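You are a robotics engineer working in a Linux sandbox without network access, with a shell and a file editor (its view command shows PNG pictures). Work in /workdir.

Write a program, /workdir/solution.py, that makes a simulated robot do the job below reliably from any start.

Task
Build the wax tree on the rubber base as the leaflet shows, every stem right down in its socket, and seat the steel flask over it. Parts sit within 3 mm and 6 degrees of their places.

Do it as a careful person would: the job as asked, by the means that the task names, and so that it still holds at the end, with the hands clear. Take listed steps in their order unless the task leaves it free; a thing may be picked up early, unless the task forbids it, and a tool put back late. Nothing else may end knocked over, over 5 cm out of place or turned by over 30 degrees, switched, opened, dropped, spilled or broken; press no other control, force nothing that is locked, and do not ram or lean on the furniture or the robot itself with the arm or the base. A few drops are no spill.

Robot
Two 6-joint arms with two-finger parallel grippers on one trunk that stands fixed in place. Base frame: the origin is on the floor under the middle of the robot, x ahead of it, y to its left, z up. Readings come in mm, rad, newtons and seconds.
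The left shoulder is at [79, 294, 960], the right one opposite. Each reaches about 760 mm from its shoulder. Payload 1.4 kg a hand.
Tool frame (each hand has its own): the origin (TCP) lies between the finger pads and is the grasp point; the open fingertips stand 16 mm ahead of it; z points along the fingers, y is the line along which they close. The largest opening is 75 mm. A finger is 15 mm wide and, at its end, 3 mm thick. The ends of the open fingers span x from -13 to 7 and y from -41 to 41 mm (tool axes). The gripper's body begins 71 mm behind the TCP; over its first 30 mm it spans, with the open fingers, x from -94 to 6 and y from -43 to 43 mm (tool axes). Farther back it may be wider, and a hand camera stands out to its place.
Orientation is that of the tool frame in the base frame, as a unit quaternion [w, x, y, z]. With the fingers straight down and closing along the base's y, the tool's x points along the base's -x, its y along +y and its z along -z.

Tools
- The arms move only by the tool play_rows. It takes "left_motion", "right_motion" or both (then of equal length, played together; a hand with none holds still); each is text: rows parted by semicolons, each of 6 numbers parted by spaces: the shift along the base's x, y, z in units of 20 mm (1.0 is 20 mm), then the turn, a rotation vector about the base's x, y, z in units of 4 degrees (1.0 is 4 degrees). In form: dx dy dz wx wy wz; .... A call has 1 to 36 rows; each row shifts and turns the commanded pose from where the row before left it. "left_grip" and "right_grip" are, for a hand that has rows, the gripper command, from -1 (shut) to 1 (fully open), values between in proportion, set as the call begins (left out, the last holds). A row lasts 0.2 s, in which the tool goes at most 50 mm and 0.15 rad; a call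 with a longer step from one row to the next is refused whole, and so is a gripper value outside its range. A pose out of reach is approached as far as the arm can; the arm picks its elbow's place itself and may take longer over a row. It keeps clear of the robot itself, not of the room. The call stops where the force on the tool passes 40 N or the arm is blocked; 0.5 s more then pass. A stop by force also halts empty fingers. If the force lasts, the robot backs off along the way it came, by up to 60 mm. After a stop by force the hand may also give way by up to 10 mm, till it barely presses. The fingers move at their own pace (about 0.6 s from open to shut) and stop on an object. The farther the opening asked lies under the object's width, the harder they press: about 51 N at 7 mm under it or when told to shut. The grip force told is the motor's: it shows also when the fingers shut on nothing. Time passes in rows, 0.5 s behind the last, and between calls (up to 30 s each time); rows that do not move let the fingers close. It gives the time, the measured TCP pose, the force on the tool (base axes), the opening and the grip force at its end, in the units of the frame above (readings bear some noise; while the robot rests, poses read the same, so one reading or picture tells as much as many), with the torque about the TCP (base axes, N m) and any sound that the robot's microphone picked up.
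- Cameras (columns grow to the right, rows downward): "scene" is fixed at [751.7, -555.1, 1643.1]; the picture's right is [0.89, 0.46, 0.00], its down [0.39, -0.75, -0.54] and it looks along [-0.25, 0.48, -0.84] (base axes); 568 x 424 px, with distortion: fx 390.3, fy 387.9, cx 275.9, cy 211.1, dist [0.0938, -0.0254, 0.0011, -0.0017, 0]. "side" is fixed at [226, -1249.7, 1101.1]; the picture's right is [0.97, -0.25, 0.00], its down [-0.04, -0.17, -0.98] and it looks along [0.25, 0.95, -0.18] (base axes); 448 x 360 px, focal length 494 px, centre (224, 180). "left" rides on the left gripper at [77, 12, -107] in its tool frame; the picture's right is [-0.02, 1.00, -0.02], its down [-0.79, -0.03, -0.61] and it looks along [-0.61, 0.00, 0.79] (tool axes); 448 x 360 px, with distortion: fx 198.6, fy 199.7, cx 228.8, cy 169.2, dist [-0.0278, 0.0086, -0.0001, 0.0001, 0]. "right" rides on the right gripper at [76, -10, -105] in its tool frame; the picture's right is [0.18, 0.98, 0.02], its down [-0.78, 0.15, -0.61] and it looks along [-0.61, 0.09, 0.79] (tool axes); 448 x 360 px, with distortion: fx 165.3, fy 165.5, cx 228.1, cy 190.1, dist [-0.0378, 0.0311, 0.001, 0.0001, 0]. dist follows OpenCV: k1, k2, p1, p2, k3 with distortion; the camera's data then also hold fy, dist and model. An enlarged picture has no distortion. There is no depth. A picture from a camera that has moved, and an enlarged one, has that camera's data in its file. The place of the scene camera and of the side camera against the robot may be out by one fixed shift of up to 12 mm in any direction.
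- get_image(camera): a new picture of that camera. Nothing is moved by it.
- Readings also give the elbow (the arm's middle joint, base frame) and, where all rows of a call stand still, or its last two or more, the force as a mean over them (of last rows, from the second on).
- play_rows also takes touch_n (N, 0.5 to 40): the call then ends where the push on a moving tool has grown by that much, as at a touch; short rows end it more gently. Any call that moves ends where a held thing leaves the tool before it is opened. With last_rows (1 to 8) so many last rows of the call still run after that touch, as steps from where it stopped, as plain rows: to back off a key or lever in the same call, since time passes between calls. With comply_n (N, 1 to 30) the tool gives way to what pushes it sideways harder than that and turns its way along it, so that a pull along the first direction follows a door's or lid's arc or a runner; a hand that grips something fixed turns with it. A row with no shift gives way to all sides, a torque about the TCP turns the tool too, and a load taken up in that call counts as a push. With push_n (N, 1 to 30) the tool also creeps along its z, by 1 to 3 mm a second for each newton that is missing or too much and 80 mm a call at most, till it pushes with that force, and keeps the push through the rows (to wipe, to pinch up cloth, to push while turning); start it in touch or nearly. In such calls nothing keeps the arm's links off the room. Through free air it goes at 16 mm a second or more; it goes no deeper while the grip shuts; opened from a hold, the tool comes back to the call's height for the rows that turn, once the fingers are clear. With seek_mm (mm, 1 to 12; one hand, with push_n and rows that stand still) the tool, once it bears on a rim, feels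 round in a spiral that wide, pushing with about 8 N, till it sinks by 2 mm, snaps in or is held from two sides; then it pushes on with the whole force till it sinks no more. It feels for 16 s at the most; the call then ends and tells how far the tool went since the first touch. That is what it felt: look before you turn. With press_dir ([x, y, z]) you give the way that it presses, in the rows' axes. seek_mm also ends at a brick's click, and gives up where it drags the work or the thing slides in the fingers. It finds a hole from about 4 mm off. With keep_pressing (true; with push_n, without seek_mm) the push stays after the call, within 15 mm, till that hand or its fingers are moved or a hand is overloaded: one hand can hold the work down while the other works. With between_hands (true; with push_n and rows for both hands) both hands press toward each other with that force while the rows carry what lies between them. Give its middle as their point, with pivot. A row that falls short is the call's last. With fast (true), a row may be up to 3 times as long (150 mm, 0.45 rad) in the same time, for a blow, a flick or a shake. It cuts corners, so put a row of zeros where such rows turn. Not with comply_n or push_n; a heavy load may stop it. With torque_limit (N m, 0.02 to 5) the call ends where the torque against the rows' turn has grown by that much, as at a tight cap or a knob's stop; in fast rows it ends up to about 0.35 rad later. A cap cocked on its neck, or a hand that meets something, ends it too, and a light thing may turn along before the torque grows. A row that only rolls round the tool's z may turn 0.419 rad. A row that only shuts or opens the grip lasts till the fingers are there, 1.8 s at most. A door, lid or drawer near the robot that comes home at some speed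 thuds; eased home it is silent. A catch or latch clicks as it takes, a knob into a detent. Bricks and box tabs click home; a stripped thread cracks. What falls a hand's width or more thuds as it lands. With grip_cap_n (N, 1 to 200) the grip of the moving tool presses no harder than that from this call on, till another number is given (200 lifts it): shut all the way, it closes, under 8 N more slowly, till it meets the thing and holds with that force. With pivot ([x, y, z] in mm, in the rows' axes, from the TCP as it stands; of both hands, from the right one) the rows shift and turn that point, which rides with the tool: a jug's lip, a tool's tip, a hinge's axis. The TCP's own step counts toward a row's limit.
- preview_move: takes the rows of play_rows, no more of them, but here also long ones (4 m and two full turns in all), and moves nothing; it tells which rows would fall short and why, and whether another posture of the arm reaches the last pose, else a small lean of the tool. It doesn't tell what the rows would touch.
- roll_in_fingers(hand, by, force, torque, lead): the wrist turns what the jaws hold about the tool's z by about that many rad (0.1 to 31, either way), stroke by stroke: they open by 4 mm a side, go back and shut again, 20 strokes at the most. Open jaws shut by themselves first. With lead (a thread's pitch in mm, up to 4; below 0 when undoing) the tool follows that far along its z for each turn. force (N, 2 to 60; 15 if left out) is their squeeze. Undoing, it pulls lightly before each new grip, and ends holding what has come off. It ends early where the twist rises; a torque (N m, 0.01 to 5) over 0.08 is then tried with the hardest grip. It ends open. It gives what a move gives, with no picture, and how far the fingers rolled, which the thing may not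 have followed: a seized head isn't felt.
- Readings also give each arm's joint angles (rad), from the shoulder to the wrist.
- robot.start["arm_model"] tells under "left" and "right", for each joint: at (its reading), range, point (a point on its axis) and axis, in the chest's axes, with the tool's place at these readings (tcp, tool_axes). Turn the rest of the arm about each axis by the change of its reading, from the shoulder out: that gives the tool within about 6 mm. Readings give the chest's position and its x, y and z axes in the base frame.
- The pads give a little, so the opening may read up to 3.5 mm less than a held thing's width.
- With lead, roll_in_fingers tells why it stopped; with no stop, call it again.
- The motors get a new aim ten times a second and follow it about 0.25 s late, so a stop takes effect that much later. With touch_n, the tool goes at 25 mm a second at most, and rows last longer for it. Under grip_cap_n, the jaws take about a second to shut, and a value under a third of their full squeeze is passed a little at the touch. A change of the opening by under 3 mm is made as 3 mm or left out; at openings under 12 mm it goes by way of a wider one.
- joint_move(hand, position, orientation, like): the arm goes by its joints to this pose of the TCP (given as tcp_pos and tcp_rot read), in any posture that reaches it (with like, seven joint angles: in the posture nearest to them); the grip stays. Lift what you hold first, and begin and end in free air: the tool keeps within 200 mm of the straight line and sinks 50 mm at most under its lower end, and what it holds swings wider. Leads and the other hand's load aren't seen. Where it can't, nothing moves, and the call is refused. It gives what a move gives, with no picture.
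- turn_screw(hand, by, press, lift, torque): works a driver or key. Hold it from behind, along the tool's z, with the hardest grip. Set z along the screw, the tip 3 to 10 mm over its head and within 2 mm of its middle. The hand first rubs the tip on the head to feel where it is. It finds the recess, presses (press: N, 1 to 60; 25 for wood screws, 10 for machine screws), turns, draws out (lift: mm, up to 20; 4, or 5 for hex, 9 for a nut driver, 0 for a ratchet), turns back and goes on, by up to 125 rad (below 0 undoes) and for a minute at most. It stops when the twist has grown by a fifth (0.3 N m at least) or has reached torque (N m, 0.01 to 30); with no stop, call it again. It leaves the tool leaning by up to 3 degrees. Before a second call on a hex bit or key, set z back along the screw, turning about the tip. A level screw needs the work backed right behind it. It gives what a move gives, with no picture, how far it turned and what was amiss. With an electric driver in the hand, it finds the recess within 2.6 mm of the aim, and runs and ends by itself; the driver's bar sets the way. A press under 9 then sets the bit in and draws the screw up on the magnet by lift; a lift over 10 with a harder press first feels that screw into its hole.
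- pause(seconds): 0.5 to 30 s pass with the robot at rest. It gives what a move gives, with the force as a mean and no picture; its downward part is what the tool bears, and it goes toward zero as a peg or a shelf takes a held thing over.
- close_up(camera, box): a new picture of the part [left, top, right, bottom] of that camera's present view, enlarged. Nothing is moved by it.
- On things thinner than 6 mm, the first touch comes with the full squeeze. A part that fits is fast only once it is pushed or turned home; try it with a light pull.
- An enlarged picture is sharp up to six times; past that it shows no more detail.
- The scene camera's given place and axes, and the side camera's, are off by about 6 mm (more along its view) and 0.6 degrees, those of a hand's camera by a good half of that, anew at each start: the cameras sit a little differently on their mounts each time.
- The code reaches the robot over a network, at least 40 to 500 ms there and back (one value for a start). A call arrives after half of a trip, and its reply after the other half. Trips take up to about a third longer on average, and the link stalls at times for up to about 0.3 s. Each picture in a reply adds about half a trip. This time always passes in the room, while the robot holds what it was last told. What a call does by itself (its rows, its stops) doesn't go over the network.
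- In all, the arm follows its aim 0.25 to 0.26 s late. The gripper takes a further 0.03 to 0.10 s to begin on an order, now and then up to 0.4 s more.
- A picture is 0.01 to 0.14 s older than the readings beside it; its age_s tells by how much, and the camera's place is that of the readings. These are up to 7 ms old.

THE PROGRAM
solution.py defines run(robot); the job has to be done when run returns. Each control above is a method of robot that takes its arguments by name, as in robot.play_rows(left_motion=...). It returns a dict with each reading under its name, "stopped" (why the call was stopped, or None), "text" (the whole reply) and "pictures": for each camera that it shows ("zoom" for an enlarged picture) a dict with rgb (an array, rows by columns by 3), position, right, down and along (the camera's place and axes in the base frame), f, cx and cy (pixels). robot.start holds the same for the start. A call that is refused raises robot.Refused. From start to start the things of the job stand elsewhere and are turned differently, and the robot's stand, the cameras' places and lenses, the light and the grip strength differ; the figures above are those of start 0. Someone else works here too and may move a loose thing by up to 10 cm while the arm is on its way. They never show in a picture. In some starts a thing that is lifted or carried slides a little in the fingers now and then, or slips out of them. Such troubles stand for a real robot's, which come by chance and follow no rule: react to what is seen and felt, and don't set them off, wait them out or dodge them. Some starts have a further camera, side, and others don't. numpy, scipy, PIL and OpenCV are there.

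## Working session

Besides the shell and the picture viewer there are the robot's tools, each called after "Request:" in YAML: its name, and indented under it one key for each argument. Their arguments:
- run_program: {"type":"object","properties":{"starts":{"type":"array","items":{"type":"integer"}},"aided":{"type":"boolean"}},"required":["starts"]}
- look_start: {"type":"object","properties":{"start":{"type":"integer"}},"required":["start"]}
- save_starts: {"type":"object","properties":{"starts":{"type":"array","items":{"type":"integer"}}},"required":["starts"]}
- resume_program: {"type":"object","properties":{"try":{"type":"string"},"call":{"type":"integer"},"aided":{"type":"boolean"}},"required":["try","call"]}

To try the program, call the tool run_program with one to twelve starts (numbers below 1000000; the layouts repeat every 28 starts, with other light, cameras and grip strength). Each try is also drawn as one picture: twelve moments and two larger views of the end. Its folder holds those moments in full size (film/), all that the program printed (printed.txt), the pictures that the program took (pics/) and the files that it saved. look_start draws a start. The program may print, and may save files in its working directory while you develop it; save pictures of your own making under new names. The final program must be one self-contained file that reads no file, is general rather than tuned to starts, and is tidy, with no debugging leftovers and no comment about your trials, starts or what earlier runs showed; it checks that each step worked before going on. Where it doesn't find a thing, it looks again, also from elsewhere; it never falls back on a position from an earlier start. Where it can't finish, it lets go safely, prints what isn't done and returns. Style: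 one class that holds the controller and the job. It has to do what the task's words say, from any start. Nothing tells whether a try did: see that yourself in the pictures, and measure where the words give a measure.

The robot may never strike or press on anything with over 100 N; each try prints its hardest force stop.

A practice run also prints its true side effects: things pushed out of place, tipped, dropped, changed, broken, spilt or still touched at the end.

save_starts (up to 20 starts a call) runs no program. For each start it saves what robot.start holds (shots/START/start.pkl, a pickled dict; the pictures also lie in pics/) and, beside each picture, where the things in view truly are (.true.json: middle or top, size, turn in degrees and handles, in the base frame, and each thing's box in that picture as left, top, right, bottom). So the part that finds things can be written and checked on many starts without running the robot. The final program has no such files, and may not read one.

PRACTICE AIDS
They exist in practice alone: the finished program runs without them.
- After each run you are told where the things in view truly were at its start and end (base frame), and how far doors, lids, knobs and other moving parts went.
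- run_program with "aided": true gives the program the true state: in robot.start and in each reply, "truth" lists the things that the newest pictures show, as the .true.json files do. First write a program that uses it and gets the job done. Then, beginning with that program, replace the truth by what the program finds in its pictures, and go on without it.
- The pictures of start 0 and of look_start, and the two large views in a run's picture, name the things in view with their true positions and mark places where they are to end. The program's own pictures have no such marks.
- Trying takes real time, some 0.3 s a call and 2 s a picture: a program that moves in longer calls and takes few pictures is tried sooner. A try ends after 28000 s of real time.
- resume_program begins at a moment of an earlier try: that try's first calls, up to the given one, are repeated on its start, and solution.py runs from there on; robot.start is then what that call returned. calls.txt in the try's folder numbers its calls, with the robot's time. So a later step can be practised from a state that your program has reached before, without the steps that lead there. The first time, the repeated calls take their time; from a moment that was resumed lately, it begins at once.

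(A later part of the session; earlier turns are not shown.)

```bash
cd /workdir && cat src/c_vision.py src/d_arm.py
```

```text
# ---------------------------------------------------------------- finding a shape's pose in a picture

GLARE = 0.25  # pixels by which a bright background eats into an outline


def lens_of(picture):
    return Record(f=picture["f"], centre=np.array([picture["cx"], picture["cy"]]) - 0.5,
                  size=np.array(picture["rgb"].shape[1::-1]))


def view_of(picture, camera, scale=1):
    view = lens_of(picture)
    view.f, view.centre, view.size = scale * view.f, scale * (view.centre + 0.5) - 0.5, scale * view.size
    view.image = cv2.GaussianBlur(cv2.resize(picture["rgb"], tuple(view.size)).astype(np.float32), (0, 0), 0.7)
    view.camera, view.tints, view.fields = camera, {}, {}
    view.rgb = cv2.resize(picture["rgb"], tuple(view.size))  # DEV
    return view


def tint(view, colour):
    """How much each pixel looks like a wax colour: above 0 where it does."""
    if colour not in view.tints:
        r, g, b = np.moveaxis(np.log(view.image + 12), 2, 0)
        view.tints[colour] = {"red": lambda: np.minimum(r - g - 0.3, r - g - 0.8 * np.abs(g - b - 0.03) - 0.24),
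                              "green": lambda: np.minimum(g - r - 0.3, 2 * (g - b)),
                              "blue": lambda: np.minimum(np.minimum(b - g - 0.12, b - r - 0.35), 2 * (g - r)),
                              "purple": lambda: np.minimum(b - g - 0.15, 2 * (r - g))}[colour]()
    return view.tints[colour]


def pixels(view, points):
    """Where points, given in the camera's frame, show in the picture."""
    return view.f * points[..., :2] / np.maximum(points[..., 2:], 1.0) + view.centre


def in_view(view, points, border=0.0):
    uv = pixels(view, points) / view.size
    return (points[..., 2] > 30) & ((uv > border) & (uv < 1 - border)).all(-1)


def rays(view, uv):
    xy = (np.atleast_2d(uv) - view.centre) / view.f
    return np.c_[xy, np.ones(len(xy))]


def first_hits(triangles, directions):
    """For each ray from the origin, one over how far along it the first triangle is met; 0 for none."""
    planes = np.cross(np.roll(triangles, -1, 1), np.roll(triangles, -2, 1))
    volume = np.sum(planes[:, 0] * triangles[:, 0], axis=1)
    facing = volume < -1e-6
    a, b, c = np.moveaxis(planes[facing] / volume[facing, None, None], 1, 0).astype(np.float32) @ directions.T.astype(np.float32)
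    return np.where((a >= 0) & (b >= 0) & (c >= 0), a + b + c, 0).max(0, initial=0)


def nearness(triangles, directions):
    """For each ray of a camera the inverse depth of the first triangle that it meets, 0 for none."""
    ahead = triangles[..., 2].min(1) > 1
    flat = triangles[..., :2] / np.maximum(triangles[..., 2:], 1)
    beside = ((flat.min(1) > directions[:, :2].max(0)) | (flat.max(1) < directions[:, :2].min(0))).any(1)
    return first_hits(triangles[~(ahead & beside)], directions)


def visible_share(points, eyes, scenery):
    """For each of many eyes, the share of some points that the scenery does not hide."""
    triangles = np.vstack([apply(item.T, item.shape.points)[item.shape.faces] for item in scenery])
    return np.mean([first_hits(triangles - point, eyes - point) < 1 for point in points], axis=0)


def occluders(scenery, eye, middle, radius, colour=None):
    """Triangles, in the frame of a camera at eye, of what shows near a ball; and whether they have this colour."""
    back = inverse(eye)
    centres = apply(back, [middle] + [item.middle for item in scenery])
    cones = np.arcsin(np.minimum(np.array([radius] + [item.radius for item in scenery]) / np.linalg.norm(centres, axis=1), 1))
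    near = np.arccos(np.clip(unit(centres) @ unit(centres[0]), -1, 1)) < cones + cones[0]
    return [(apply(back @ item.T, item.shape.points)[item.shape.faces], item.colour == colour)
            for item in itertools.compress(scenery, near[1:])]


def prop(shape, T, colour="", owner=None):
    """An item of scenery: something that may hide a thing."""
    return Record(shape=shape, T=T, colour=colour, owner=owner, middle=apply(T, shape.middle),
                  radius=shape.radius * np.linalg.norm(T[:3, 0]))


def contour(view, shape, T, others=(), creases=True, step=3.0):
    """Points along the visible edges of a shape at pose T in the camera's frame.

    others lists (triangles, has the same colour) of what else is in view. Points of the outline,
    where the colour ends, are told from those on inner edges; their normals point outwards.
    A face that is seen at a glancing angle mirrors the room, so its colour can't be counted on.
    """
    points = apply(T, shape.points)
    facing = -np.sum((shape.normals @ T[:3, :3].T) * unit(points[shape.faces[:, 0]]), axis=1)[shape.edges[:, 2:]]
    left, right = facing.T > 0
    glancing = ((facing > 0) & (facing < 0.4)).any(1) & shape.sharp
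    chosen = ((left != right) | (left & shape.sharp & (creases | glancing))) & (points[shape.edges[:, :2], 2].min(1) > 20)
    ends = np.where(left[chosen, None], shape.edges[chosen, :2], shape.edges[chosen, 1::-1])
    along = np.diff(pixels(view, points[ends]), axis=1)[:, 0]
    length = np.linalg.norm(along, axis=1)
    total = np.cumsum(length)
    marks = np.arange(step / 2, length.sum() - 1e-6, max(min(step, length.sum() / 120), 1.2, length.sum() / 900))
    index = np.searchsorted(total, marks)
    share = ((total[index] - marks) / length[index])[:, None]
    ends, glancing = ends[index], glancing[chosen][index]
    local = share * shape.points[ends[:, 0]] + (1 - share) * shape.points[ends[:, 1]]
    normal = unit(along[index][:, ::-1] * [-1, 1])
    seen = apply(T, local)
    uv = pixels(view, seen)
    keep = ((uv > 3) & (uv < view.size - 4)).all(1)
    outline = np.zeros(len(uv), bool)
    if keep.any():
        probes = rays(view, np.vstack([uv[keep] + k * normal[keep] for k in (0.3, 2.5, -2.5)]))
        limit = 1 / (seen[keep, 2] - 0.6)
        own = nearness(points[shape.faces], probes[:2 * keep.sum()]).reshape(2, -1)
        visible, free = own[0] < limit, own[1] == 0
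        for triangles, alike in others:
            near = nearness(triangles, probes).reshape(3, -1)
            visible &= near.max(0) < limit
            free &= (near[1] == 0) | (not alike)
        outline[keep] = free
        keep[keep] = visible & (free | creases | glancing[keep])
    return Record(local=local[keep], uv=uv[keep], normal=normal[keep], outline=outline[keep], glancing=glancing[keep],
                  ends=ends[keep], share=share[keep],  # DEV
                  )


def image_motion(view, T, local):
    """How the pixels of a shape's points move with a nudge of its pose: (points, 2, 6)."""
    seen = apply(T, local)
    lens = np.zeros((len(seen), 2, 3))
    lens[:, 0, 0] = lens[:, 1, 1] = 1
    lens[:, :, 2] = -seen[:, :2] / seen[:, 2:]
    sliding = (lens * (view.f / seen[:, 2, None, None])) @ T[:3, :3]
    return np.concatenate([sliding, np.cross(local[:, None], sliding)], axis=2)


def find_edges(view, colour, edge, reach):
    """For each contour point: how far along its normal the picture has that edge, and whether it has one."""
    steps = np.arange(-reach - 3, reach + 3.1, 0.5)
    grid = (edge.uv[:, None] + steps[:, None] * edge.normal[:, None]).astype(np.float32)

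    def sample(image):
        return cv2.remap(image, grid, None, cv2.INTER_CUBIC, borderMode=cv2.BORDER_REPLICATE)

    colours = sample(view.image)
    change = (colours[:, 7:-3] - colours[:, 3:-7]) / (colours[:, 5:-5].mean(2, keepdims=True) + 25)
    strength = np.linalg.norm(change, axis=2)
    worth = np.minimum(strength / 0.25, 1) * (strength > 0.05)
    if colour == "black":
        worth[edge.outline] *= change[edge.outline].sum(2) > 0.2
    elif colour != "steel":
        wax = sample(tint(view, colour))
        inside, outside = wax[:, :-10], wax[:, 10:]
        ends_here = (inside - outside > 0.06) & (outside < 0.05) & (inside > -0.3)
        may_end = (outside < 0.05) & (np.maximum.accumulate(inside, axis=1) > outside + 0.03)
        worth[edge.outline] *= np.where(edge.glancing[:, None], may_end, ends_here * np.minimum(inside - outside, 0.4))[edge.outline]
    before, here, after = strength[:, :-2], strength[:, 1:-1], strength[:, 2:]
    steps = steps[6:-6]
    worth = worth[:, 1:-1] * ((here >= before) & (here > after)) * np.exp(-0.5 * (steps / reach) ** 2)
    pick = np.arange(len(worth)), worth.argmax(1)
    curve = np.minimum(before[pick] - 2 * here[pick] + after[pick], -1e-6)
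    return steps[pick[1]] + np.clip(0.25 * (before[pick] - after[pick]) / curve, -0.3, 0.3), worth[pick] > 0


def fit_pose(view, kind, guess, doubt, others=(), twist=np.zeros(6), reaches=(9, 5, 3, 2, 1.5)):
    """Pulls a shape's edges onto those of the picture, starting from a guess with covariance doubt."""
    state = np.r_[twist, 0.0]  # the last entry is how much the lens fattens the outline
    prior = np.zeros((7, 7))
    prior[:6, :6], prior[6, 6] = doubt, 0.25 ** 2
    for reach in reaches:
        edge = contour(view, kind.shape, nudge(guess, state[:6]), others, reach <= 3 or kind.colour == "steel")
        if len(edge.uv) < 15:
            return None
        offset, found = find_edges(view, kind.colour, edge, reach)
        target = edge.uv + (offset + GLARE * edge.outline)[:, None] * edge.normal
        for width in (1.0, 0.6, 0.35, 0.3):
            T = nudge(guess, state[:6])
            slope = np.c_[np.einsum("ni,nij->nj", edge.normal, image_motion(view, T, edge.local)), edge.outline]
            miss = np.sum((target - pixels(view, apply(T, edge.local))) * edge.normal, 1) - state[6] * edge.outline
            weight = found / (1 + (miss / (width * reach)) ** 2) ** 2 / max(1.0, reach / 3) ** 2
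            weight *= np.where(edge.outline, 1.0, 0.5)
            info = slope.T @ (weight[:, None] * slope)
            state = prior @ np.linalg.solve(np.eye(7) + info @ prior, slope.T @ (weight * miss) + info @ state)
    good = found & (np.abs(miss) < 1.0)
    judged = edge.outline if edge.outline.sum() >= 15 and kind.colour != "steel" else np.ones_like(good)
    return Record(guess=guess, twist=state[:6], T=nudge(guess, state[:6]), quality=good[judged].mean(),
                  support=good.sum(), share=good.mean(),
                  edge=edge, target=target, good=good, weight=weight, miss=miss, slope=slope, bias=state[6],  # DEV
                  info=info[:6, :6] - np.outer(info[6, :6], info[6, :6]) / (info[6, 6] + 1 / prior[6, 6]))


def edge_field(view, colour):
    """The direction of the picture's outlines at half size; for steel, as the doubled angle."""
    if colour not in view.fields:
        plain = colour in ("black", "steel")
        image = np.log(view.image.mean(2) + 20) * -4 if plain else np.clip(4 * tint(view, colour), -0.6, 0.6)
        image = cv2.GaussianBlur(cv2.resize(image, None, fx=0.5, fy=0.5, interpolation=cv2.INTER_AREA), (0, 0), 0.7)
        field = -(cv2.Sobel(image, cv2.CV_32F, 1, 0) + 1j * cv2.Sobel(image, cv2.CV_32F, 0, 1))
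        if colour == "steel":
            field = field ** 2 / (np.abs(field) + 1e-6)
        field /= np.abs(field) + 0.7
        view.fields[colour] = cv2.GaussianBlur(np.dstack([field.real, field.imag]).astype(np.float32), (0, 0), 1.0)
    return view.fields[colour]


def slide_outline(view, kind, guess, doubt, others=()):
    """Slides a shape's outline over the picture; gives the best match and the nudge that explains it."""
    edge = contour(view, kind.shape, guess, others, kind.colour == "steel", step=5.0)
    if len(edge.uv) < 10:
        return -1.0, np.zeros(6)
    motion = image_motion(view, guess, edge.local).mean(0)
    wander = motion @ doubt @ motion.T + 4 * np.eye(2)
    reach = int(min(2 * np.sqrt(wander.diagonal().max()), 130)) + 1
    direction = edge.normal @ [1, 1j]
    direction = direction ** 2 if kind.colour == "steel" else direction * edge.outline / max(edge.outline.mean(), 0.1)
    cell = (edge.uv / 2).astype(int)
    low, high = cell.min(0), cell.max(0) + 1
    template = np.zeros((*(high - low)[::-1], 2), np.float32)
    np.add.at(template, tuple((cell - low).T[::-1]), np.c_[direction.real, direction.imag] / len(cell))
    field = np.pad(edge_field(view, kind.colour), ((reach, reach + 1), (reach, reach + 1), (0, 0)))
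    match = cv2.matchTemplate(field[low[1]:high[1] + 2 * reach, low[0]:high[0] + 2 * reach], template, cv2.TM_CCORR)
    moves = 2.0 * np.dstack(np.meshgrid(*[np.arange(-reach, reach + 1)] * 2)).reshape(-1, 2)
    match = match.ravel() - 0.008 * np.sum(moves @ np.linalg.inv(wander) * moves, axis=1)
    return match.max(), doubt @ motion.T @ np.linalg.solve(wander, moves[match.argmax()])


def search_pose(view, kind, guesses, doubt, others=(), tries=3):
    """The best fit of a shape among several guesses at its pose, or None."""
    slid = sorted(((*slide_outline(view, kind, T, doubt, others), T) for T in guesses), key=lambda s: -s[0])
    fits = [fit_pose(view, kind, T, doubt, others, twist) for match, twist, T in slid[:tries] if match > 0.05]
    return max(filter(None, fits), key=lambda fit: fit.quality + fit.share, default=None)


# ---------------------------------------------------------------- the arms
# Joints are counted here as: heading, three pitches (down is positive), swing, roll; all 0 with the arm stretched ahead.

AXES = np.array([Z, Y, Y, Y, Z, X])
JOINT_OFFSET = np.array([0.012, 0.015, 0.015, 0.03, 0.03, 0.05])  # how far the joints may be from their readings
JOINT_DRIFT = np.array([0.002, 0.006, 0.006, 0.006, 0.006, 0.006])  # how much that changes over a radian of travel
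JOINT_PLAY = np.array([0.003, 0.0015, 0.0015, 0.004, 0.005, 0.006])  # how much of it is new after each move
BALL = mesh(lathe([(0.5, -0.9), (1, -0.35), (1, 0.35), (0.5, 0.9)], 7))
PALM = np.array([(-94, -43, -101), (6, 43, -71)])
PALM_SHAPE = mesh(cuboid(*PALM))
PALM_STUDS = studs(PALM_SHAPE, 22)
FINGER_STUDS = np.vstack([points[(points[:, 2] > low) & (points[:, 2] <= high)] for points, low, high in
                          ((studs(fingers(20), 5), -2, 17), (studs(fingers(20), 10), -30, -2), (studs(fingers(20), 20), -72, -30))])
FINE_STUDS = studs(fingers(20), 3)[studs(fingers(20), 3)[:, 2] > -35]
GRAZE = np.interp(np.r_[FINGER_STUDS[:, 2], PALM_STUDS[:, 2]], (-40, 5), (0, 4))  # fingertips may come nearer to the bench
TRAVEL_PACE = 32.0
STANDOFF = 35.0
OPEN_TO_TAKE = 19.0
OPEN_TO_LEAVE = 13.0
RUN_UP = np.array([0.012, 0.014, 0.014, 0.02, 0.02, 0.02])  # travel after which a joint has forgotten how it stood
DETOURS = np.random.default_rng(0).normal(0, RUN_UP, (3000, 6))


def describe_arm(name, start):
    """An arm's link lengths, joint limits and bulk, from the robot's own data."""
    model, moving = start["arm_model"][name], [0, 1, 3, 4, 5, 6]
    chest = start["chest position"][2] * Z
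    points, axes = np.array(model["point"])[moving] + chest, unit(np.array(model["axis"])[moving])
    tool = pose(Rotation.from_matrix(np.transpose(model["tool_axes"])).as_matrix(), model["tcp"] + chest)
    wrist = points[5] + axes[5] * (axes[5] @ (points[4] - points[5]))
    foot = np.r_[points[0, :2], points[1, 2]]
    arm = Record(name=name, foot=foot, wrist=apply(inverse(tool), wrist),
                 lengths=np.linalg.norm(np.diff([foot, *points[1:4], wrist], axis=0), axis=1))
    arm.flange = turn(90 * DEG * Y) @ shift(-arm.wrist)
    q = joints(arm, tool)
    sign = np.sign(np.einsum("kij,kj,ki->k", links(arm, q)[:6, :3, :3], AXES, axes))
    arm.limits = np.sort(q + sign * (np.array(model["range"]).T - model["at"])[:, moving], axis=0)
    arm.mount = inverse(tool_pose(start, name)) @ camera_pose(start["pictures"][name])
    camera = apply(arm.mount, -14 * Z)
    balls = ([(1, x * X, 45) for x in np.linspace(0, arm.lengths[1], 6)]
             + [(2, k * arm.lengths[2] * X + (1 - k) * 55 * Z, 36) for k in np.linspace(0, 1, 8)]
             + [(3, arm.lengths[3] * k * X + z * Z, 36) for k, z in ((0.5, 0), (1, 0), (1, 50))]
             + [(6, np.array([-44, 0, -125]), 33), (6, camera, 18)]
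             + [(6, camera * [k, k, 1], 10) for k in (0, 0.2, 0.4, 0.6, 0.8)])
    arm.ball_links, arm.ball_points, arm.ball_radii = map(np.array, zip(*balls))
    return arm


def tool_pose(reply, name):
    return pose(Rotation.from_quat(np.roll(reply[f"{name}_tcp_rot"], -1)).as_matrix(), reply[f"{name}_tcp_pos"])


def camera_pose(picture):
    axes = np.transpose([picture["right"], picture["down"], picture["along"]])
    return pose(Rotation.from_matrix(axes).as_matrix(), picture["position"])


def links(arm, q):
    """The frames of the six joints and of the tool, for one posture or for many."""
    T, frames = np.eye(4), []
    for k, offset in enumerate([arm.foot, *np.outer(arm.lengths, X), 0 * X]):
        K, angle = np.pad(skew(AXES[k]), (0, 1)), q[..., k, None, None]
        T = T @ (shift(offset) + np.sin(angle) * K + (1 - np.cos(angle)) * (K @ K))
        frames.append(T)
    return np.stack(frames + [T @ arm.flange], axis=-3)


def tool_at(arm, q):
    return links(arm, q)[..., 6, :, :]


def tool_motion(arm, q):
    """How the tool is nudged by each joint."""
    frames = links(arm, q)
    frames = inverse(frames[6]) @ frames[:6]
    axes = np.einsum("kij,kj->ki", frames[:, :3, :3], AXES)
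    return np.c_[np.cross(frames[:, :3, 3], axes), axes].T


def bend(arm, out, up, pitch):
    """The three pitch joints that bring the fourth joint so far out and up from the shoulder."""
    upper, lower = arm.lengths[1:3]
    cosine = (out ** 2 + up ** 2 - upper ** 2 - lower ** 2) / (2 * upper * lower)
    elbow = np.arccos(np.clip(cosine, -1, 1)) - np.maximum(cosine - 1, 0)
    shoulder = np.arctan2(-up, out) - np.arctan2(lower * np.sin(elbow), upper + lower * np.cos(elbow))
    return shoulder, elbow, pitch - shoulder - elbow


def joints(arm, T):
    """The posture for one tool pose or for many. Out of reach, it lies outside the joints' limits."""
    x, y, z = np.moveaxis(T[..., :3, :3] @ arm.wrist + T[..., :3, 3] - arm.foot, -1, 0)
    heading = np.arctan2(y, x)
    c, s = np.cos(heading)[..., None], np.sin(heading)[..., None]
    ahead, aside, above = c * T[..., 0, :3] + s * T[..., 1, :3], c * T[..., 1, :3] - s * T[..., 0, :3], T[..., 2, :3]
    pitch = np.arctan2(-above[..., 2], ahead[..., 2])
    top = np.sin(pitch)[..., None] * ahead + np.cos(pitch)[..., None] * above
    pitches = bend(arm, np.hypot(x, y) - arm.lengths[0] - arm.lengths[3] * np.cos(pitch), z + arm.lengths[3] * np.sin(pitch), pitch)
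    return np.stack([heading, *pitches, np.arcsin(np.clip(aside[..., 2], -1, 1)), np.arctan2(top[..., 1], -top[..., 0])], axis=-1)


def leeway(arm, q):
    """How far (rad) a posture keeps from the joints' limits, from a stretched elbow and from a folded wrist."""
    return np.minimum(q - arm.limits[0] - [0, 0, 0.12, 0, 0.25, 0], arm.limits[1] - q - [0, 0, 0.3, 0, 0.25, 0]).min(-1)


def bulk(arm, q, narrow, wide):
    """The room that an arm takes in each of several postures while its fingers move between two openings."""
    frames = links(arm, np.atleast_2d(q))
    carriers = frames[:, arm.ball_links]
    balls = np.einsum("nkij,kj->nki", carriers[..., :3, :3], arm.ball_points) + carriers[..., :3, 3]
    narrow, wide = (np.broadcast_to(width, len(frames))[:, None] for width in (narrow, wide))
    return Record(T=frames[:, 6], balls=balls, radii=arm.ball_radii, narrow=narrow, wide=wide)


def hand_studs(body):
    """Points on the fingers and the palm."""
    side = np.r_[np.sign(FINGER_STUDS[:, 1]), np.zeros(len(PALM_STUDS))]
    return apply(body.T, np.vstack([FINGER_STUDS, PALM_STUDS]) + (side * (body.wide / 2 - 10))[..., None] * Y)


def box_distance(dx, dy, dz):
    outside = np.sqrt(np.maximum(dx, 0) ** 2 + np.maximum(dy, 0) ** 2 + np.maximum(dz, 0) ** 2)
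    return outside + np.minimum(np.maximum(np.maximum(dx, dy), dz), 0)


def hand_distance(body, points, which=slice(None)):
    """Distance of each point from the fingers and the palm, for each posture."""
    x, y, z = np.moveaxis(apply(inverse(body.T[which]), points), -1, 0)
    y, least, thickness = np.abs(y), np.interp(z, FINGER[:, 0], FINGER[:, 1]), np.interp(z, FINGER[:, 0], FINGER[:, 2])
    finger = box_distance(np.maximum(0.77 * (least - x), x - 7),
                          np.maximum(body.narrow[which] / 2 - y, y - body.wide[which] / 2 - thickness), np.maximum(z - 16, -71 - z))
    return np.minimum(finger, box_distance(*[np.maximum(low - v, v - high) for v, low, high in zip((x, y, z), *PALM)]))


def hands_distance(arm, tools, widths):
    """Distance between the hand of an arm that lets go and the other hand, taking over at poses in the first one's frame."""
    def hand(T, narrow, opening):
        return Record(T=T, narrow=np.reshape(narrow, (-1, 1)), wide=np.reshape(narrow + opening, (-1, 1)))

    giver, taker = hand(inverse(tools), arm.width, OPEN_TO_LEAVE), hand(tools, widths, OPEN_TO_TAKE)
    points = [FINE_STUDS + np.sign(FINE_STUDS) * Y * (width / 2 - 10) for width in (arm.width, arm.width + OPEN_TO_LEAVE)]
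    room = hand_distance(taker, np.vstack(points + [hand_studs(hand(np.eye(4), arm.width, 0))[0]])).min(1)
    for body, owner in ((taker, arm), (giver, arm.other)):
        carried = owner.ball_links == 6
        room = np.minimum(room, (hand_distance(body, owner.ball_points[carried]) - owner.ball_radii[carried] - 6).min(1))
    return room


def arm_distance(body, points):
    """Distance of the arm's links and of its camera from the nearest of some points, for each posture."""
    return (KDTree(points).query(body.balls, distance_upper_bound=120)[0] - body.radii).min(1)


def arms_distance(body, rival):
    """Distance between an arm in each of its postures and the other arm in any of its postures."""
    guard = body.radii + np.where(np.arange(len(body.radii)) < 14, 30, 6)
    centres, radii = rival.balls.reshape(-1, 3), np.tile(guard, len(rival.balls))
    between_balls = np.linalg.norm(body.balls[:, :, None] - centres, axis=-1) - (body.radii + guard)[:, None] / 2
    from_hand = KDTree(hand_studs(rival).reshape(-1, 3)).query(body.balls, distance_upper_bound=150)[0] - guard
    return np.minimum((np.minimum(between_balls.min(1), hand_distance(body, centres)) - radii).min(1), from_hand.min(1))


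def trunk_distance(body):
    """Distance of an arm's wrist and hand from the robot's trunk and from its own upper arm."""
    centres = np.concatenate([body.balls[:, 14:], apply(body.T, [(0, 0, -15), (-44, 0, -75)])], axis=1)
    beam = np.hypot(np.maximum(centres[..., 0] - 165, 0), np.maximum(centres[..., 2] - 950, 0))
    own = (np.linalg.norm(centres[:, :, None] - body.balls[:, None, :8], axis=-1) - body.radii[:8]).min(2)
    return (np.minimum(np.minimum(beam, own), centres[..., 0] - 50) - np.r_[body.radii[14:], 45, 70]).min(1)


def lookouts(arm, random):
    """Many postures from which an arm's camera might watch, with the camera's pose in each."""
    heading, out, up, pitch, swing, roll = random.uniform([-1.4, 80, -130, -0.3, -1.2, -1.9], [1.4, 480, 330, 2.1, 1.2, 1.9], (16000, 6)).T
    q = np.stack([heading, *bend(arm, out, up, pitch), swing, roll], axis=-1)
    q = q[leeway(arm, q) > 0.12]
    q = q[trunk_distance(bulk(arm, q, 0, 75)) > 25]
    return Record(q=q, eye=tool_at(arm, q) @ arm.mount)


def raised(arm, q, height, drawn_in):
    """A posture with the tool lifted to at least some height and drawn toward the shoulder."""
    frames = links(arm, q)
    x, y, up = frames[3, :3, 3] - frames[1, :3, 3]
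    up += max(height - frames[6, 2, 3], 0)
    longest = max(np.linalg.norm(frames[3, :3, 3] - frames[1, :3, 3]), 0.98 * arm.lengths[1:3].sum())
    out = min(max(np.hypot(x, y) - drawn_in, min(np.hypot(x, y), 150)), np.sqrt(max(longest ** 2 - up ** 2, 0)))
    return np.clip(np.r_[q[0], bend(arm, out, up, q[1:4].sum()), q[4:]], arm.limits[0] + 0.08, arm.limits[1] - 0.08)


def run_up_for(arm, T, way):
    """Where the joints start from to come to T against way: each travels far enough to forget how it stood."""
    q = joints(arm, T)
    straight = joints(arm, shift(way) @ T) - q
    starts = np.sign(straight + DETOURS) * np.maximum(np.abs(straight + DETOURS), RUN_UP)
    return starts[np.linalg.norm((starts - straight) @ tool_motion(arm, q).T * [1, 1, 1, 70, 70, 70], axis=1).argmin()]


def eased_path(arm, stops, pace):
    """Postures, one a row, that lead through some stops and slow down at each. pace is in mm a row."""
    path = [stops[0]]
    for a, b in itertools.pairwise(stops):
        poses = tool_at(arm, np.linspace(a, b, 9))
        length = 8 * max(max(distance, 280 * angle) for distance, angle in map(gap, poses, poses[1:]))
        share = np.linspace(0, 1, int(np.ceil(1.5 * (length - 0.1) / pace)) + 1)[1:, None]
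        path += list(a + (b - a) * share ** 2 * (3 - 2 * share))


def straight_path(arm, A, B, pace):
    """Postures, one a row, that take the tool straight from A to B."""
    distance, angle = gap(A, B)
    rows = int(max(distance, 150 * angle) / pace) + 1
    return joints(arm, np.array([between(A, B, (row + 1) / rows) for row in range(rows)]))


# ---------------------------------------------------------------- the bench

BENCH_HEIGHT = 740.0  # where the search for the bench's top begins
CELL = 5.0
BENCH_GRID = np.stack(np.meshgrid(np.arange(100, 1000, CELL), np.arange(-750, 750, CELL), [0.0], indexing="ij"), axis=-1)[:, :, 0]


def cells(points):
    """Index into the bench's maps for each point."""
    index = np.rint((points[..., :2] - BENCH_GRID[0, 0, :2]) / CELL).astype(int)
    return tuple(np.moveaxis(np.clip(index, 0, np.array(BENCH_GRID.shape[:2]) - 1), -1, 0))
```

```bash
cd /workdir && cat src/e_belief.py src/f_look.py
```

```text
# ---------------------------------------------------------------- the robot at work

class WaxTreeBuilder:
    """Builds the wax tree. One Kalman filter holds where the cameras, the hands and all parts are."""

    def __init__(self, robot):
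        self.robot, self.frames, self.doubt = robot, [], np.zeros((0, 0))
        self.random = np.random.default_rng(0)
        self.bench = self.add_frame(Record(), None, shift(BENCH_HEIGHT * Z), spread((0, 0, 30), (0.05, 0.05, 0)))
        self.arms = [self.add_arm(name) for name in ("left", "right")]
        self.arms[0].other, self.arms[1].other = self.arms[::-1]
        self.fixed_cameras = [self.add_camera(name, None, camera_pose(picture), spread(10, 0.6))
                              for name, picture in robot.start["pictures"].items() if name in ("scene", "side")]
        self.things = [self.add_frame(Record(kind=kind, found=False, fitted=False), self.bench, pose(), spread(0, 0)) for kind in PARTS]
        self.base = self.things[0]
        self.bare = np.zeros(BENCH_GRID.shape[:2], bool)
        self.clutter = np.zeros(self.bare.shape)
        self.holders = []
        self.take_readings(robot.start)

    # ------------------------------------------------------------ what is where

    def add_frame(self, frame, parent, T, doubt):
        frame.parent, frame.T, frame.motion = parent, T, np.eye(6)
        frame.slot = slice(len(self.doubt), len(self.doubt) + len(doubt))
        self.doubt = block_diag(self.doubt, doubt)
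        self.frames.append(frame)
        return frame

    def add_camera(self, name, parent, T, doubt):
        return self.add_frame(Record(name=name, lens=lens_of(self.robot.start["pictures"][name])), parent, T, doubt)

    def add_arm(self, name):
        """An arm's joints differ from their readings by a slowly changing offset and by their play."""
        arm = describe_arm(name, self.robot.start)
        arm.sent = tool_pose(self.robot.start, name)
        arm.read = arm.goal = arm.home = joints(arm, arm.sent)
        arm.errors, arm.trim, arm.lead, arm.friction = np.zeros((2, 6)), np.zeros(6), np.zeros(6), np.zeros(6)
        arm.load, arm.opening = None, 75.0
        self.add_frame(arm, None, arm.sent, np.diag(np.r_[JOINT_OFFSET, JOINT_PLAY] ** 2))
        arm.camera = self.add_camera(name, arm, arm.mount, spread(3, 0.4))
        arm.lookouts = lookouts(arm, self.random)
        return arm

    def take_readings(self, reply):
        for arm in self.arms:
            read = joints(arm, tool_pose(reply, arm.name))
            moved = np.abs(read - arm.read)
            kept = np.r_[np.ones(6), np.full(6, np.exp(-moved.max() / 0.02))]
            arm.errors *= kept.reshape(2, 6)
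            self.doubt[arm.slot] *= kept[:, None]
            self.doubt[:, arm.slot] *= kept
            self.loosen(arm, np.diag(np.r_[JOINT_DRIFT ** 2 * moved.max(), JOINT_PLAY ** 2 * (1 - kept[6:] ** 2)]))
            arm.read, arm.width = read, reply[f"{arm.name}_gripper_width"]
            self.refresh(arm)

    def refresh(self, arm):
        arm.q = arm.read + arm.errors.sum(0)
        arm.T, arm.motion = tool_at(arm, arm.q), np.tile(tool_motion(arm, arm.q), 2)

    def world(self, frame):
        return frame.T if frame.parent is None else self.world(frame.parent) @ frame.T

    def sensitivity(self, frame):
        """How a frame is nudged by each entry of the filter's state."""
        J = np.zeros((6, len(self.doubt)))
        J[:, frame.slot] = frame.motion
        return J if frame.parent is None else J + adjoint(inverse(frame.T)) @ self.sensitivity(frame.parent)

    def relation(self, frame, to):
        T = inverse(self.world(to)) @ self.world(frame)
        return T, self.sensitivity(frame) - adjoint(inverse(T)) @ self.sensitivity(to)

    def loosen(self, frame, doubt):
        self.doubt[frame.slot, frame.slot] += doubt

    def attach(self, thing, parent):
        """From now on a thing moves with another frame."""
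        thing.T, J = self.relation(thing, parent)
        thing.parent = parent
        self.doubt[thing.slot] = J @ self.doubt
        self.doubt[:, thing.slot] = self.doubt @ J.T

    def relabel(self, thing, T):
        """Turns the frame of a thing that has nothing attached to it."""
        thing.T = thing.T @ T
        self.doubt[thing.slot] = adjoint(inverse(T)) @ self.doubt[thing.slot]
        self.doubt[:, thing.slot] = self.doubt[:, thing.slot] @ adjoint(inverse(T)).T

    def unsettle(self, thing, amount=1.0):
        """Allows for a thing, and all that carries it, having been moved by a touch."""
        if thing.fitted:
            self.loosen(thing, amount ** 2 * (spread(0.4, 2) if thing.kind in TIERS else spread(0.15, 0.5)))
            self.unsettle(thing.parent, amount)
        elif thing.parent is self.bench:
            lean, spin = thing.rest.wobble / 3, 40 / thing.kind.shape.radius
            self.loosen(thing, amount ** 2 * spread((0.8, 0.8, 0.1), (lean, lean, spin), thing.T))
        else:
            lever = adjoint(inverse(thing.T) @ shift(8 * Z))
            self.loosen(thing, amount ** 2 * lever @ spread((0.4, 0.15, 0.4), (0.6, 1.5, 0.6)) @ lever.T)

    def assume(self, thing, parent, T, doubt):
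        """Forgets where a thing was and starts from a guess."""
        thing.parent, thing.T = parent, T
        self.doubt[thing.slot] = self.doubt[:, thing.slot] = 0
        self.loosen(thing, doubt)

    def learn(self, J, doubt, fit):
        """Takes a fit into the filter. J and doubt belong to the fitted pose."""
        cross = self.doubt @ J.T
        change = cross @ np.linalg.solve(doubt, fit.twist)
        self.doubt -= cross @ np.linalg.solve(np.eye(6) + fit.info @ doubt, fit.info) @ cross.T
        self.doubt = (self.doubt + self.doubt.T) / 2
        for frame in self.frames:
            if hasattr(frame, "errors"):
                frame.errors += change[frame.slot].reshape(2, 6)
                self.refresh(frame)
            else:
                frame.T = nudge(frame.T, change[frame.slot])

    def surface(self, thing):
        return apply(self.world(thing), thing.kind.studs)

    def middle(self, thing):
        return apply(self.world(thing), thing.kind.shape.middle)

    def known(self, *but):
        return [thing for thing in self.things if thing.found and thing not in but]

    # ------------------------------------------------------------ looking

    def photograph(self, camera, box, scale=1):
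        reply = self.robot.close_up(camera=camera.name, box=[round(edge) for edge in box])
        return view_of(reply["pictures"]["zoom"], camera, scale)

    def zoom_on(self, camera, points, margin):
        """An enlarged picture of some points with a margin (mm) round them, or None if the camera misses them."""
        lens, seen = camera.lens, apply(inverse(self.world(camera)), points)
        seen = seen[in_view(lens, seen)]
        if len(seen) <= len(points) / 2:
            return None
        uv = pixels(lens, seen)
        size = np.ptp(uv, axis=0) + 2 * margin * lens.f / seen[:, 2].mean()
        half = np.clip((size / lens.size).max(), 1 / 6, 1) * lens.size / 2
        centre = np.clip((uv.min(0) + uv.max(0)) / 2, half, lens.size - half)
        return self.photograph(camera, np.r_[centre - half, centre + half])

    def scenery(self, arms):
        """The parts, their holders and these arms."""
        items = [prop(thing.kind.shape, self.world(thing), thing.kind.colour, thing) for thing in self.known()]
        items += [self.holder_of(thing) for thing in self.known() if thing.parent is self.bench and thing.rest.holder]
        return items + self.holders + [item for arm in arms for item in self.arm_scenery(arm, arm.q, arm.width)]

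    def arm_scenery(self, arm, q, width):
        body = bulk(arm, q, 0, 0)
        return ([prop(fingers(width), body.T[0], "black", arm), prop(PALM_SHAPE, body.T[0], "black")]
                + [prop(BALL, pose(radius * np.eye(3), centre), "black") for centre, radius in zip(body.balls[0], body.radii)])

    def holder_of(self, thing):
        return prop(holder(thing.rest.holder), self.bench.T @ shift(thing.T[:3, 3] * [1, 1, 0]))

    def measure(self, view, frame, kind, slack=0.12, least=0.6):
        """Fits a shape where it is expected in a picture and learns from that. Tells whether it was there."""
        guess, J = self.relation(frame, view.camera)
        ray = np.r_[guess[:3, 3] @ guess[:3, :3], 0, 0, 0]
        doubt = J @ self.doubt @ J.T + spread(slack, 30 * slack / kind.shape.radius) + np.outer(ray, ray) * 0.004 ** 2
        others = occluders([item for item in self.scenery(self.arms) if item.owner is not frame], self.world(view.camera),
                           apply(self.world(frame), kind.shape.middle), kind.shape.radius + 5, kind.colour)
        fit = search_pose(view, kind, [guess], doubt, others)
        if fit and fit.quality < 0.75:
            fits = [fit_pose(view, kind, guess, doubt, others, twist) for twist in (fit.twist, 0 * fit.twist)]
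            fit = max(filter(None, fits + [fit]), key=lambda fit: fit.quality)
        self.last_fit, self.last_doubt = fit, doubt  # DEV
        if not fit or fit.quality < least or fit.support < 30 or fit.twist @ np.linalg.solve(doubt, fit.twist) > 50:
            return False
        self.learn(J, doubt, fit)
        return True

    def track(self, view, thing):
        """Measures a part, allowing that it was moved if it fits badly where it was."""
        doubt = self.doubt.copy()
        for amount, least in ((0, 0.75), (4, 0.75), (0, 0.6), (2, 0.6)):
            self.unsettle(thing, amount)
            if self.measure(view, thing, thing.kind, least=least):
                return True
            self.doubt = doubt.copy()
        return False

    def look(self, camera, things):
        """Takes one picture of some things and tells for each whether it was seen where expected."""
        doubts = [J[:3] @ self.doubt @ J[:3].T for _, J in (self.relation(thing, camera) for thing in things)]
        view = self.zoom_on(camera, np.vstack([self.surface(thing) for thing in things]), 5 + 1.5 * np.sqrt(max(map(np.trace, doubts))))
        return np.array([bool(view) and self.track(view, thing) for thing in things])

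    def read_hole(self, camera):
        """Finds how the base is turned from the dark corners of its square hole. Tells whether they showed."""
        view = self.zoom_on(camera, self.surface(self.base), 8)
        if not view or not self.track(view, self.base):
            return False
        radius, angle = np.meshgrid((5.4, 5.8, 6.2, 6.6), np.arange(0, 360, 5) * DEG)
        ring = np.dstack([radius * np.cos(angle), radius * np.sin(angle), 0 * angle + BASE_HEIGHT])
        shade = cv2.remap(view.image.mean(2), pixels(view, apply(self.relation(self.base, camera)[0], ring)).astype(np.float32), None, cv2.INTER_CUBIC)
        wave = np.mean((shade - shade.mean()) * np.exp(4j * angle)) / (shade.std() + 1e-6)
        log("  hole", abs(wave), np.angle(wave) / 4 / DEG)  # DEV
        if abs(wave) < 0.3:
            return False
        self.relabel(self.base, turn(np.angle(wave) / 4 * Z))
        self.loosen(self.base, spread(0, (0, 0, 2)))
        return self.track(view, self.base)

    def look_at_fingers(self, camera, arm):
        shape = fingers(arm.width)
        view = self.zoom_on(camera, apply(arm.T, shape.points[shape.points[:, 2] > -30]), 15)
        return bool(view) and self.measure(view, arm, Record(shape=shape, colour="black"), 0.5)

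    # ------------------------------------------------------------ searching the bench

    def missing(self, kind):
        return [thing for thing in self.things if thing.kind is kind and not thing.found]

    def on_bench(self, view, uv, height):
        """Where the rays through some pixels come to a height over the bench."""
        eye = self.world(view.camera)
        ways = rays(view, uv) @ eye[:3, :3].T
        return eye[:3, 3] + ways * (self.bench.T[2, 3] + height - eye[2, 3]) / np.minimum(ways[:, 2:], -1e-3)

    def within_reach(self, points):
        distance = np.min([np.linalg.norm((points - arm.foot)[..., :2], axis=-1) for arm in self.arms], axis=0)
        return (distance < 820) & (points[..., 0] > 150) & (np.abs(points[..., 1]) < 620)

    def spot_by_outline(self, view, kind):
        """Pixels where a picture looks most like a big round part on the bench."""
        back, found, spots = inverse(self.world(view.camera)), [], []
        for place in BENCH_GRID[::14, ::14][self.within_reach(BENCH_GRID[::14, ::14])]:
            guess = back @ self.bench.T @ shift(place)
            if in_view(view, apply(guess, kind.shape.middle)):
                match, twist = slide_outline(view, kind, guess, spread((30, 30, 5), 0))
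                found.append((match, pixels(view, apply(nudge(guess, twist), kind.shape.middle))))
        for match, uv in sorted(found, key=lambda item: -item[0]):
            if match > 0.12 and all(np.linalg.norm(uv - other) > 25 for other in spots):
                spots.append(uv)
        return spots[:3]

    def spot_by_colour(self, view, kind):
        """Pixels where a picture has a patch of a part's colour and size that nothing known explains."""
        back, spots = inverse(self.world(view.camera)), []
        mask = cv2.morphologyEx((tint(view, kind.colour) > 0).astype(np.uint8), cv2.MORPH_CLOSE, np.ones((3, 3)))
        for thing in self.known():
            seen = apply(back, self.surface(thing))
            if thing.kind.colour in (kind.colour, "purple") and seen[:, 2].min() > 30:
                hull = cv2.convexHull(np.rint(pixels(view, seen)).astype(np.int32))
                cv2.polylines(cv2.fillConvexPoly(mask, hull, 0), [hull], True, 0, 3)
        for *corner, width, height, area in cv2.connectedComponentsWithStats(mask)[2][1:]:
            uv = np.add(corner, [width / 2, height / 2])
            place = self.on_bench(view, uv, kind.shape.radius)[0]
            scale = apply(back, place)[2] / view.f
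            if self.within_reach(place) and 0.65 < np.hypot(width, height) * scale / kind.shape.radius < 4 and area * scale ** 2 > 25:
                spots.append(uv)
        return spots

    def identify(self, view, kind, places):
        """Checks in a close picture whether a missing part is there, and takes it into the filter if so.

        places tells where its middle would be for each of its ways to rest.
        """
        eye, fits = self.world(view.camera), []
        others = occluders(self.scenery(self.arms), eye, places[0], kind.shape.radius + 15, kind.colour)
        for rest, place in zip(kind.rests, places):
            poses = [turn(yaw * Z) @ rest.T for yaw in np.arange(0, 6.2 / (len(kind.twins) if abs(rest.T[2, 2]) > 0.9 else 1), 18 * DEG)]
            poses = [inverse(eye) @ shift(place - apply(T, rest.seen.shape.middle)) @ T for T in poses]
            doubt = rest.doubt * np.outer(*2 * [[0, 0, 0, 1, 1, 1]]) + spread(np.sqrt(self.doubt[2, 2] + 40), 1)
            fits.append((search_pose(view, rest.seen, poses, doubt, others), rest))
        fit, rest = max(fits, key=lambda pair: pair[0].quality if pair[0] else 0)
        self.last_fit = fit  # DEV
        if not fit or fit.quality < 0.72:
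            return False
        thing, T = self.missing(kind)[0], inverse(self.bench.T) @ eye @ fit.T @ inverse(rest.T)
        self.assume(thing, self.bench, shift(T[:3, 3] * [1, 1, 0]) @ turn(np.arctan2(T[1, 0], T[0, 0]) * Z) @ rest.T, rest.doubt)
        if all(np.linalg.norm(self.middle(other) - self.middle(thing)) > 15 for other in self.known()):
            thing.rest, thing.found = rest, True
            thing.found = self.measure(view, thing, kind)
        return thing.found

    def scan(self, camera):
        """Searches all that a camera sees for the parts that are missing."""
        size, tried = camera.lens.size, []

        def follow_up(view, kind, spots):
            for uv in spots:
                places = [self.on_bench(view, uv, apply(rest.T, rest.seen.shape.middle)[2])[0] for rest in kind.rests]
                if self.missing(kind) and all(kind is not other or np.linalg.norm(places[0] - there) > 8 for other, there in tried):
                    tried.append((kind, places[0]))
                    close = self.zoom_on(camera, places, kind.shape.radius + 12)
                    if close:
                        self.identify(close, kind, places)

        whole = self.photograph(camera, np.r_[0, 0, size], 2)
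        for kind in (BASE, FLASK):
            if self.missing(kind):
                follow_up(whole, kind, self.spot_by_outline(whole, kind))
        for corner in sorted(itertools.product((0, 0.3, 0.6), repeat=2), key=lambda corner: -corner.count(0.3)):
            kinds = [kind for kind in (*TIERS, HUB, SPRUE) if self.missing(kind)]
            probes = size * (corner + np.array(list(itertools.product((0.05, 0.2, 0.35), repeat=2))))
            if kinds and self.within_reach(self.on_bench(whole, 2 * probes, 0)).any():
                tile = self.photograph(camera, np.r_[size * corner, size * corner + 0.4 * size])
                for kind in kinds:
                    follow_up(tile, kind, self.spot_by_colour(tile, kind))
        return whole

    def get_bearings(self, camera, count):
        """Ties a camera to the bench by a few parts that it sees, big ones first."""
        back = inverse(self.world(camera))
        things = [thing for thing in self.known() if thing.parent is self.bench and in_view(camera.lens, apply(back, self.middle(thing)), 0.05)]
        for thing in things[:3 * count]:
            count -= count > 0 and self.look(camera, [thing])[0]
```

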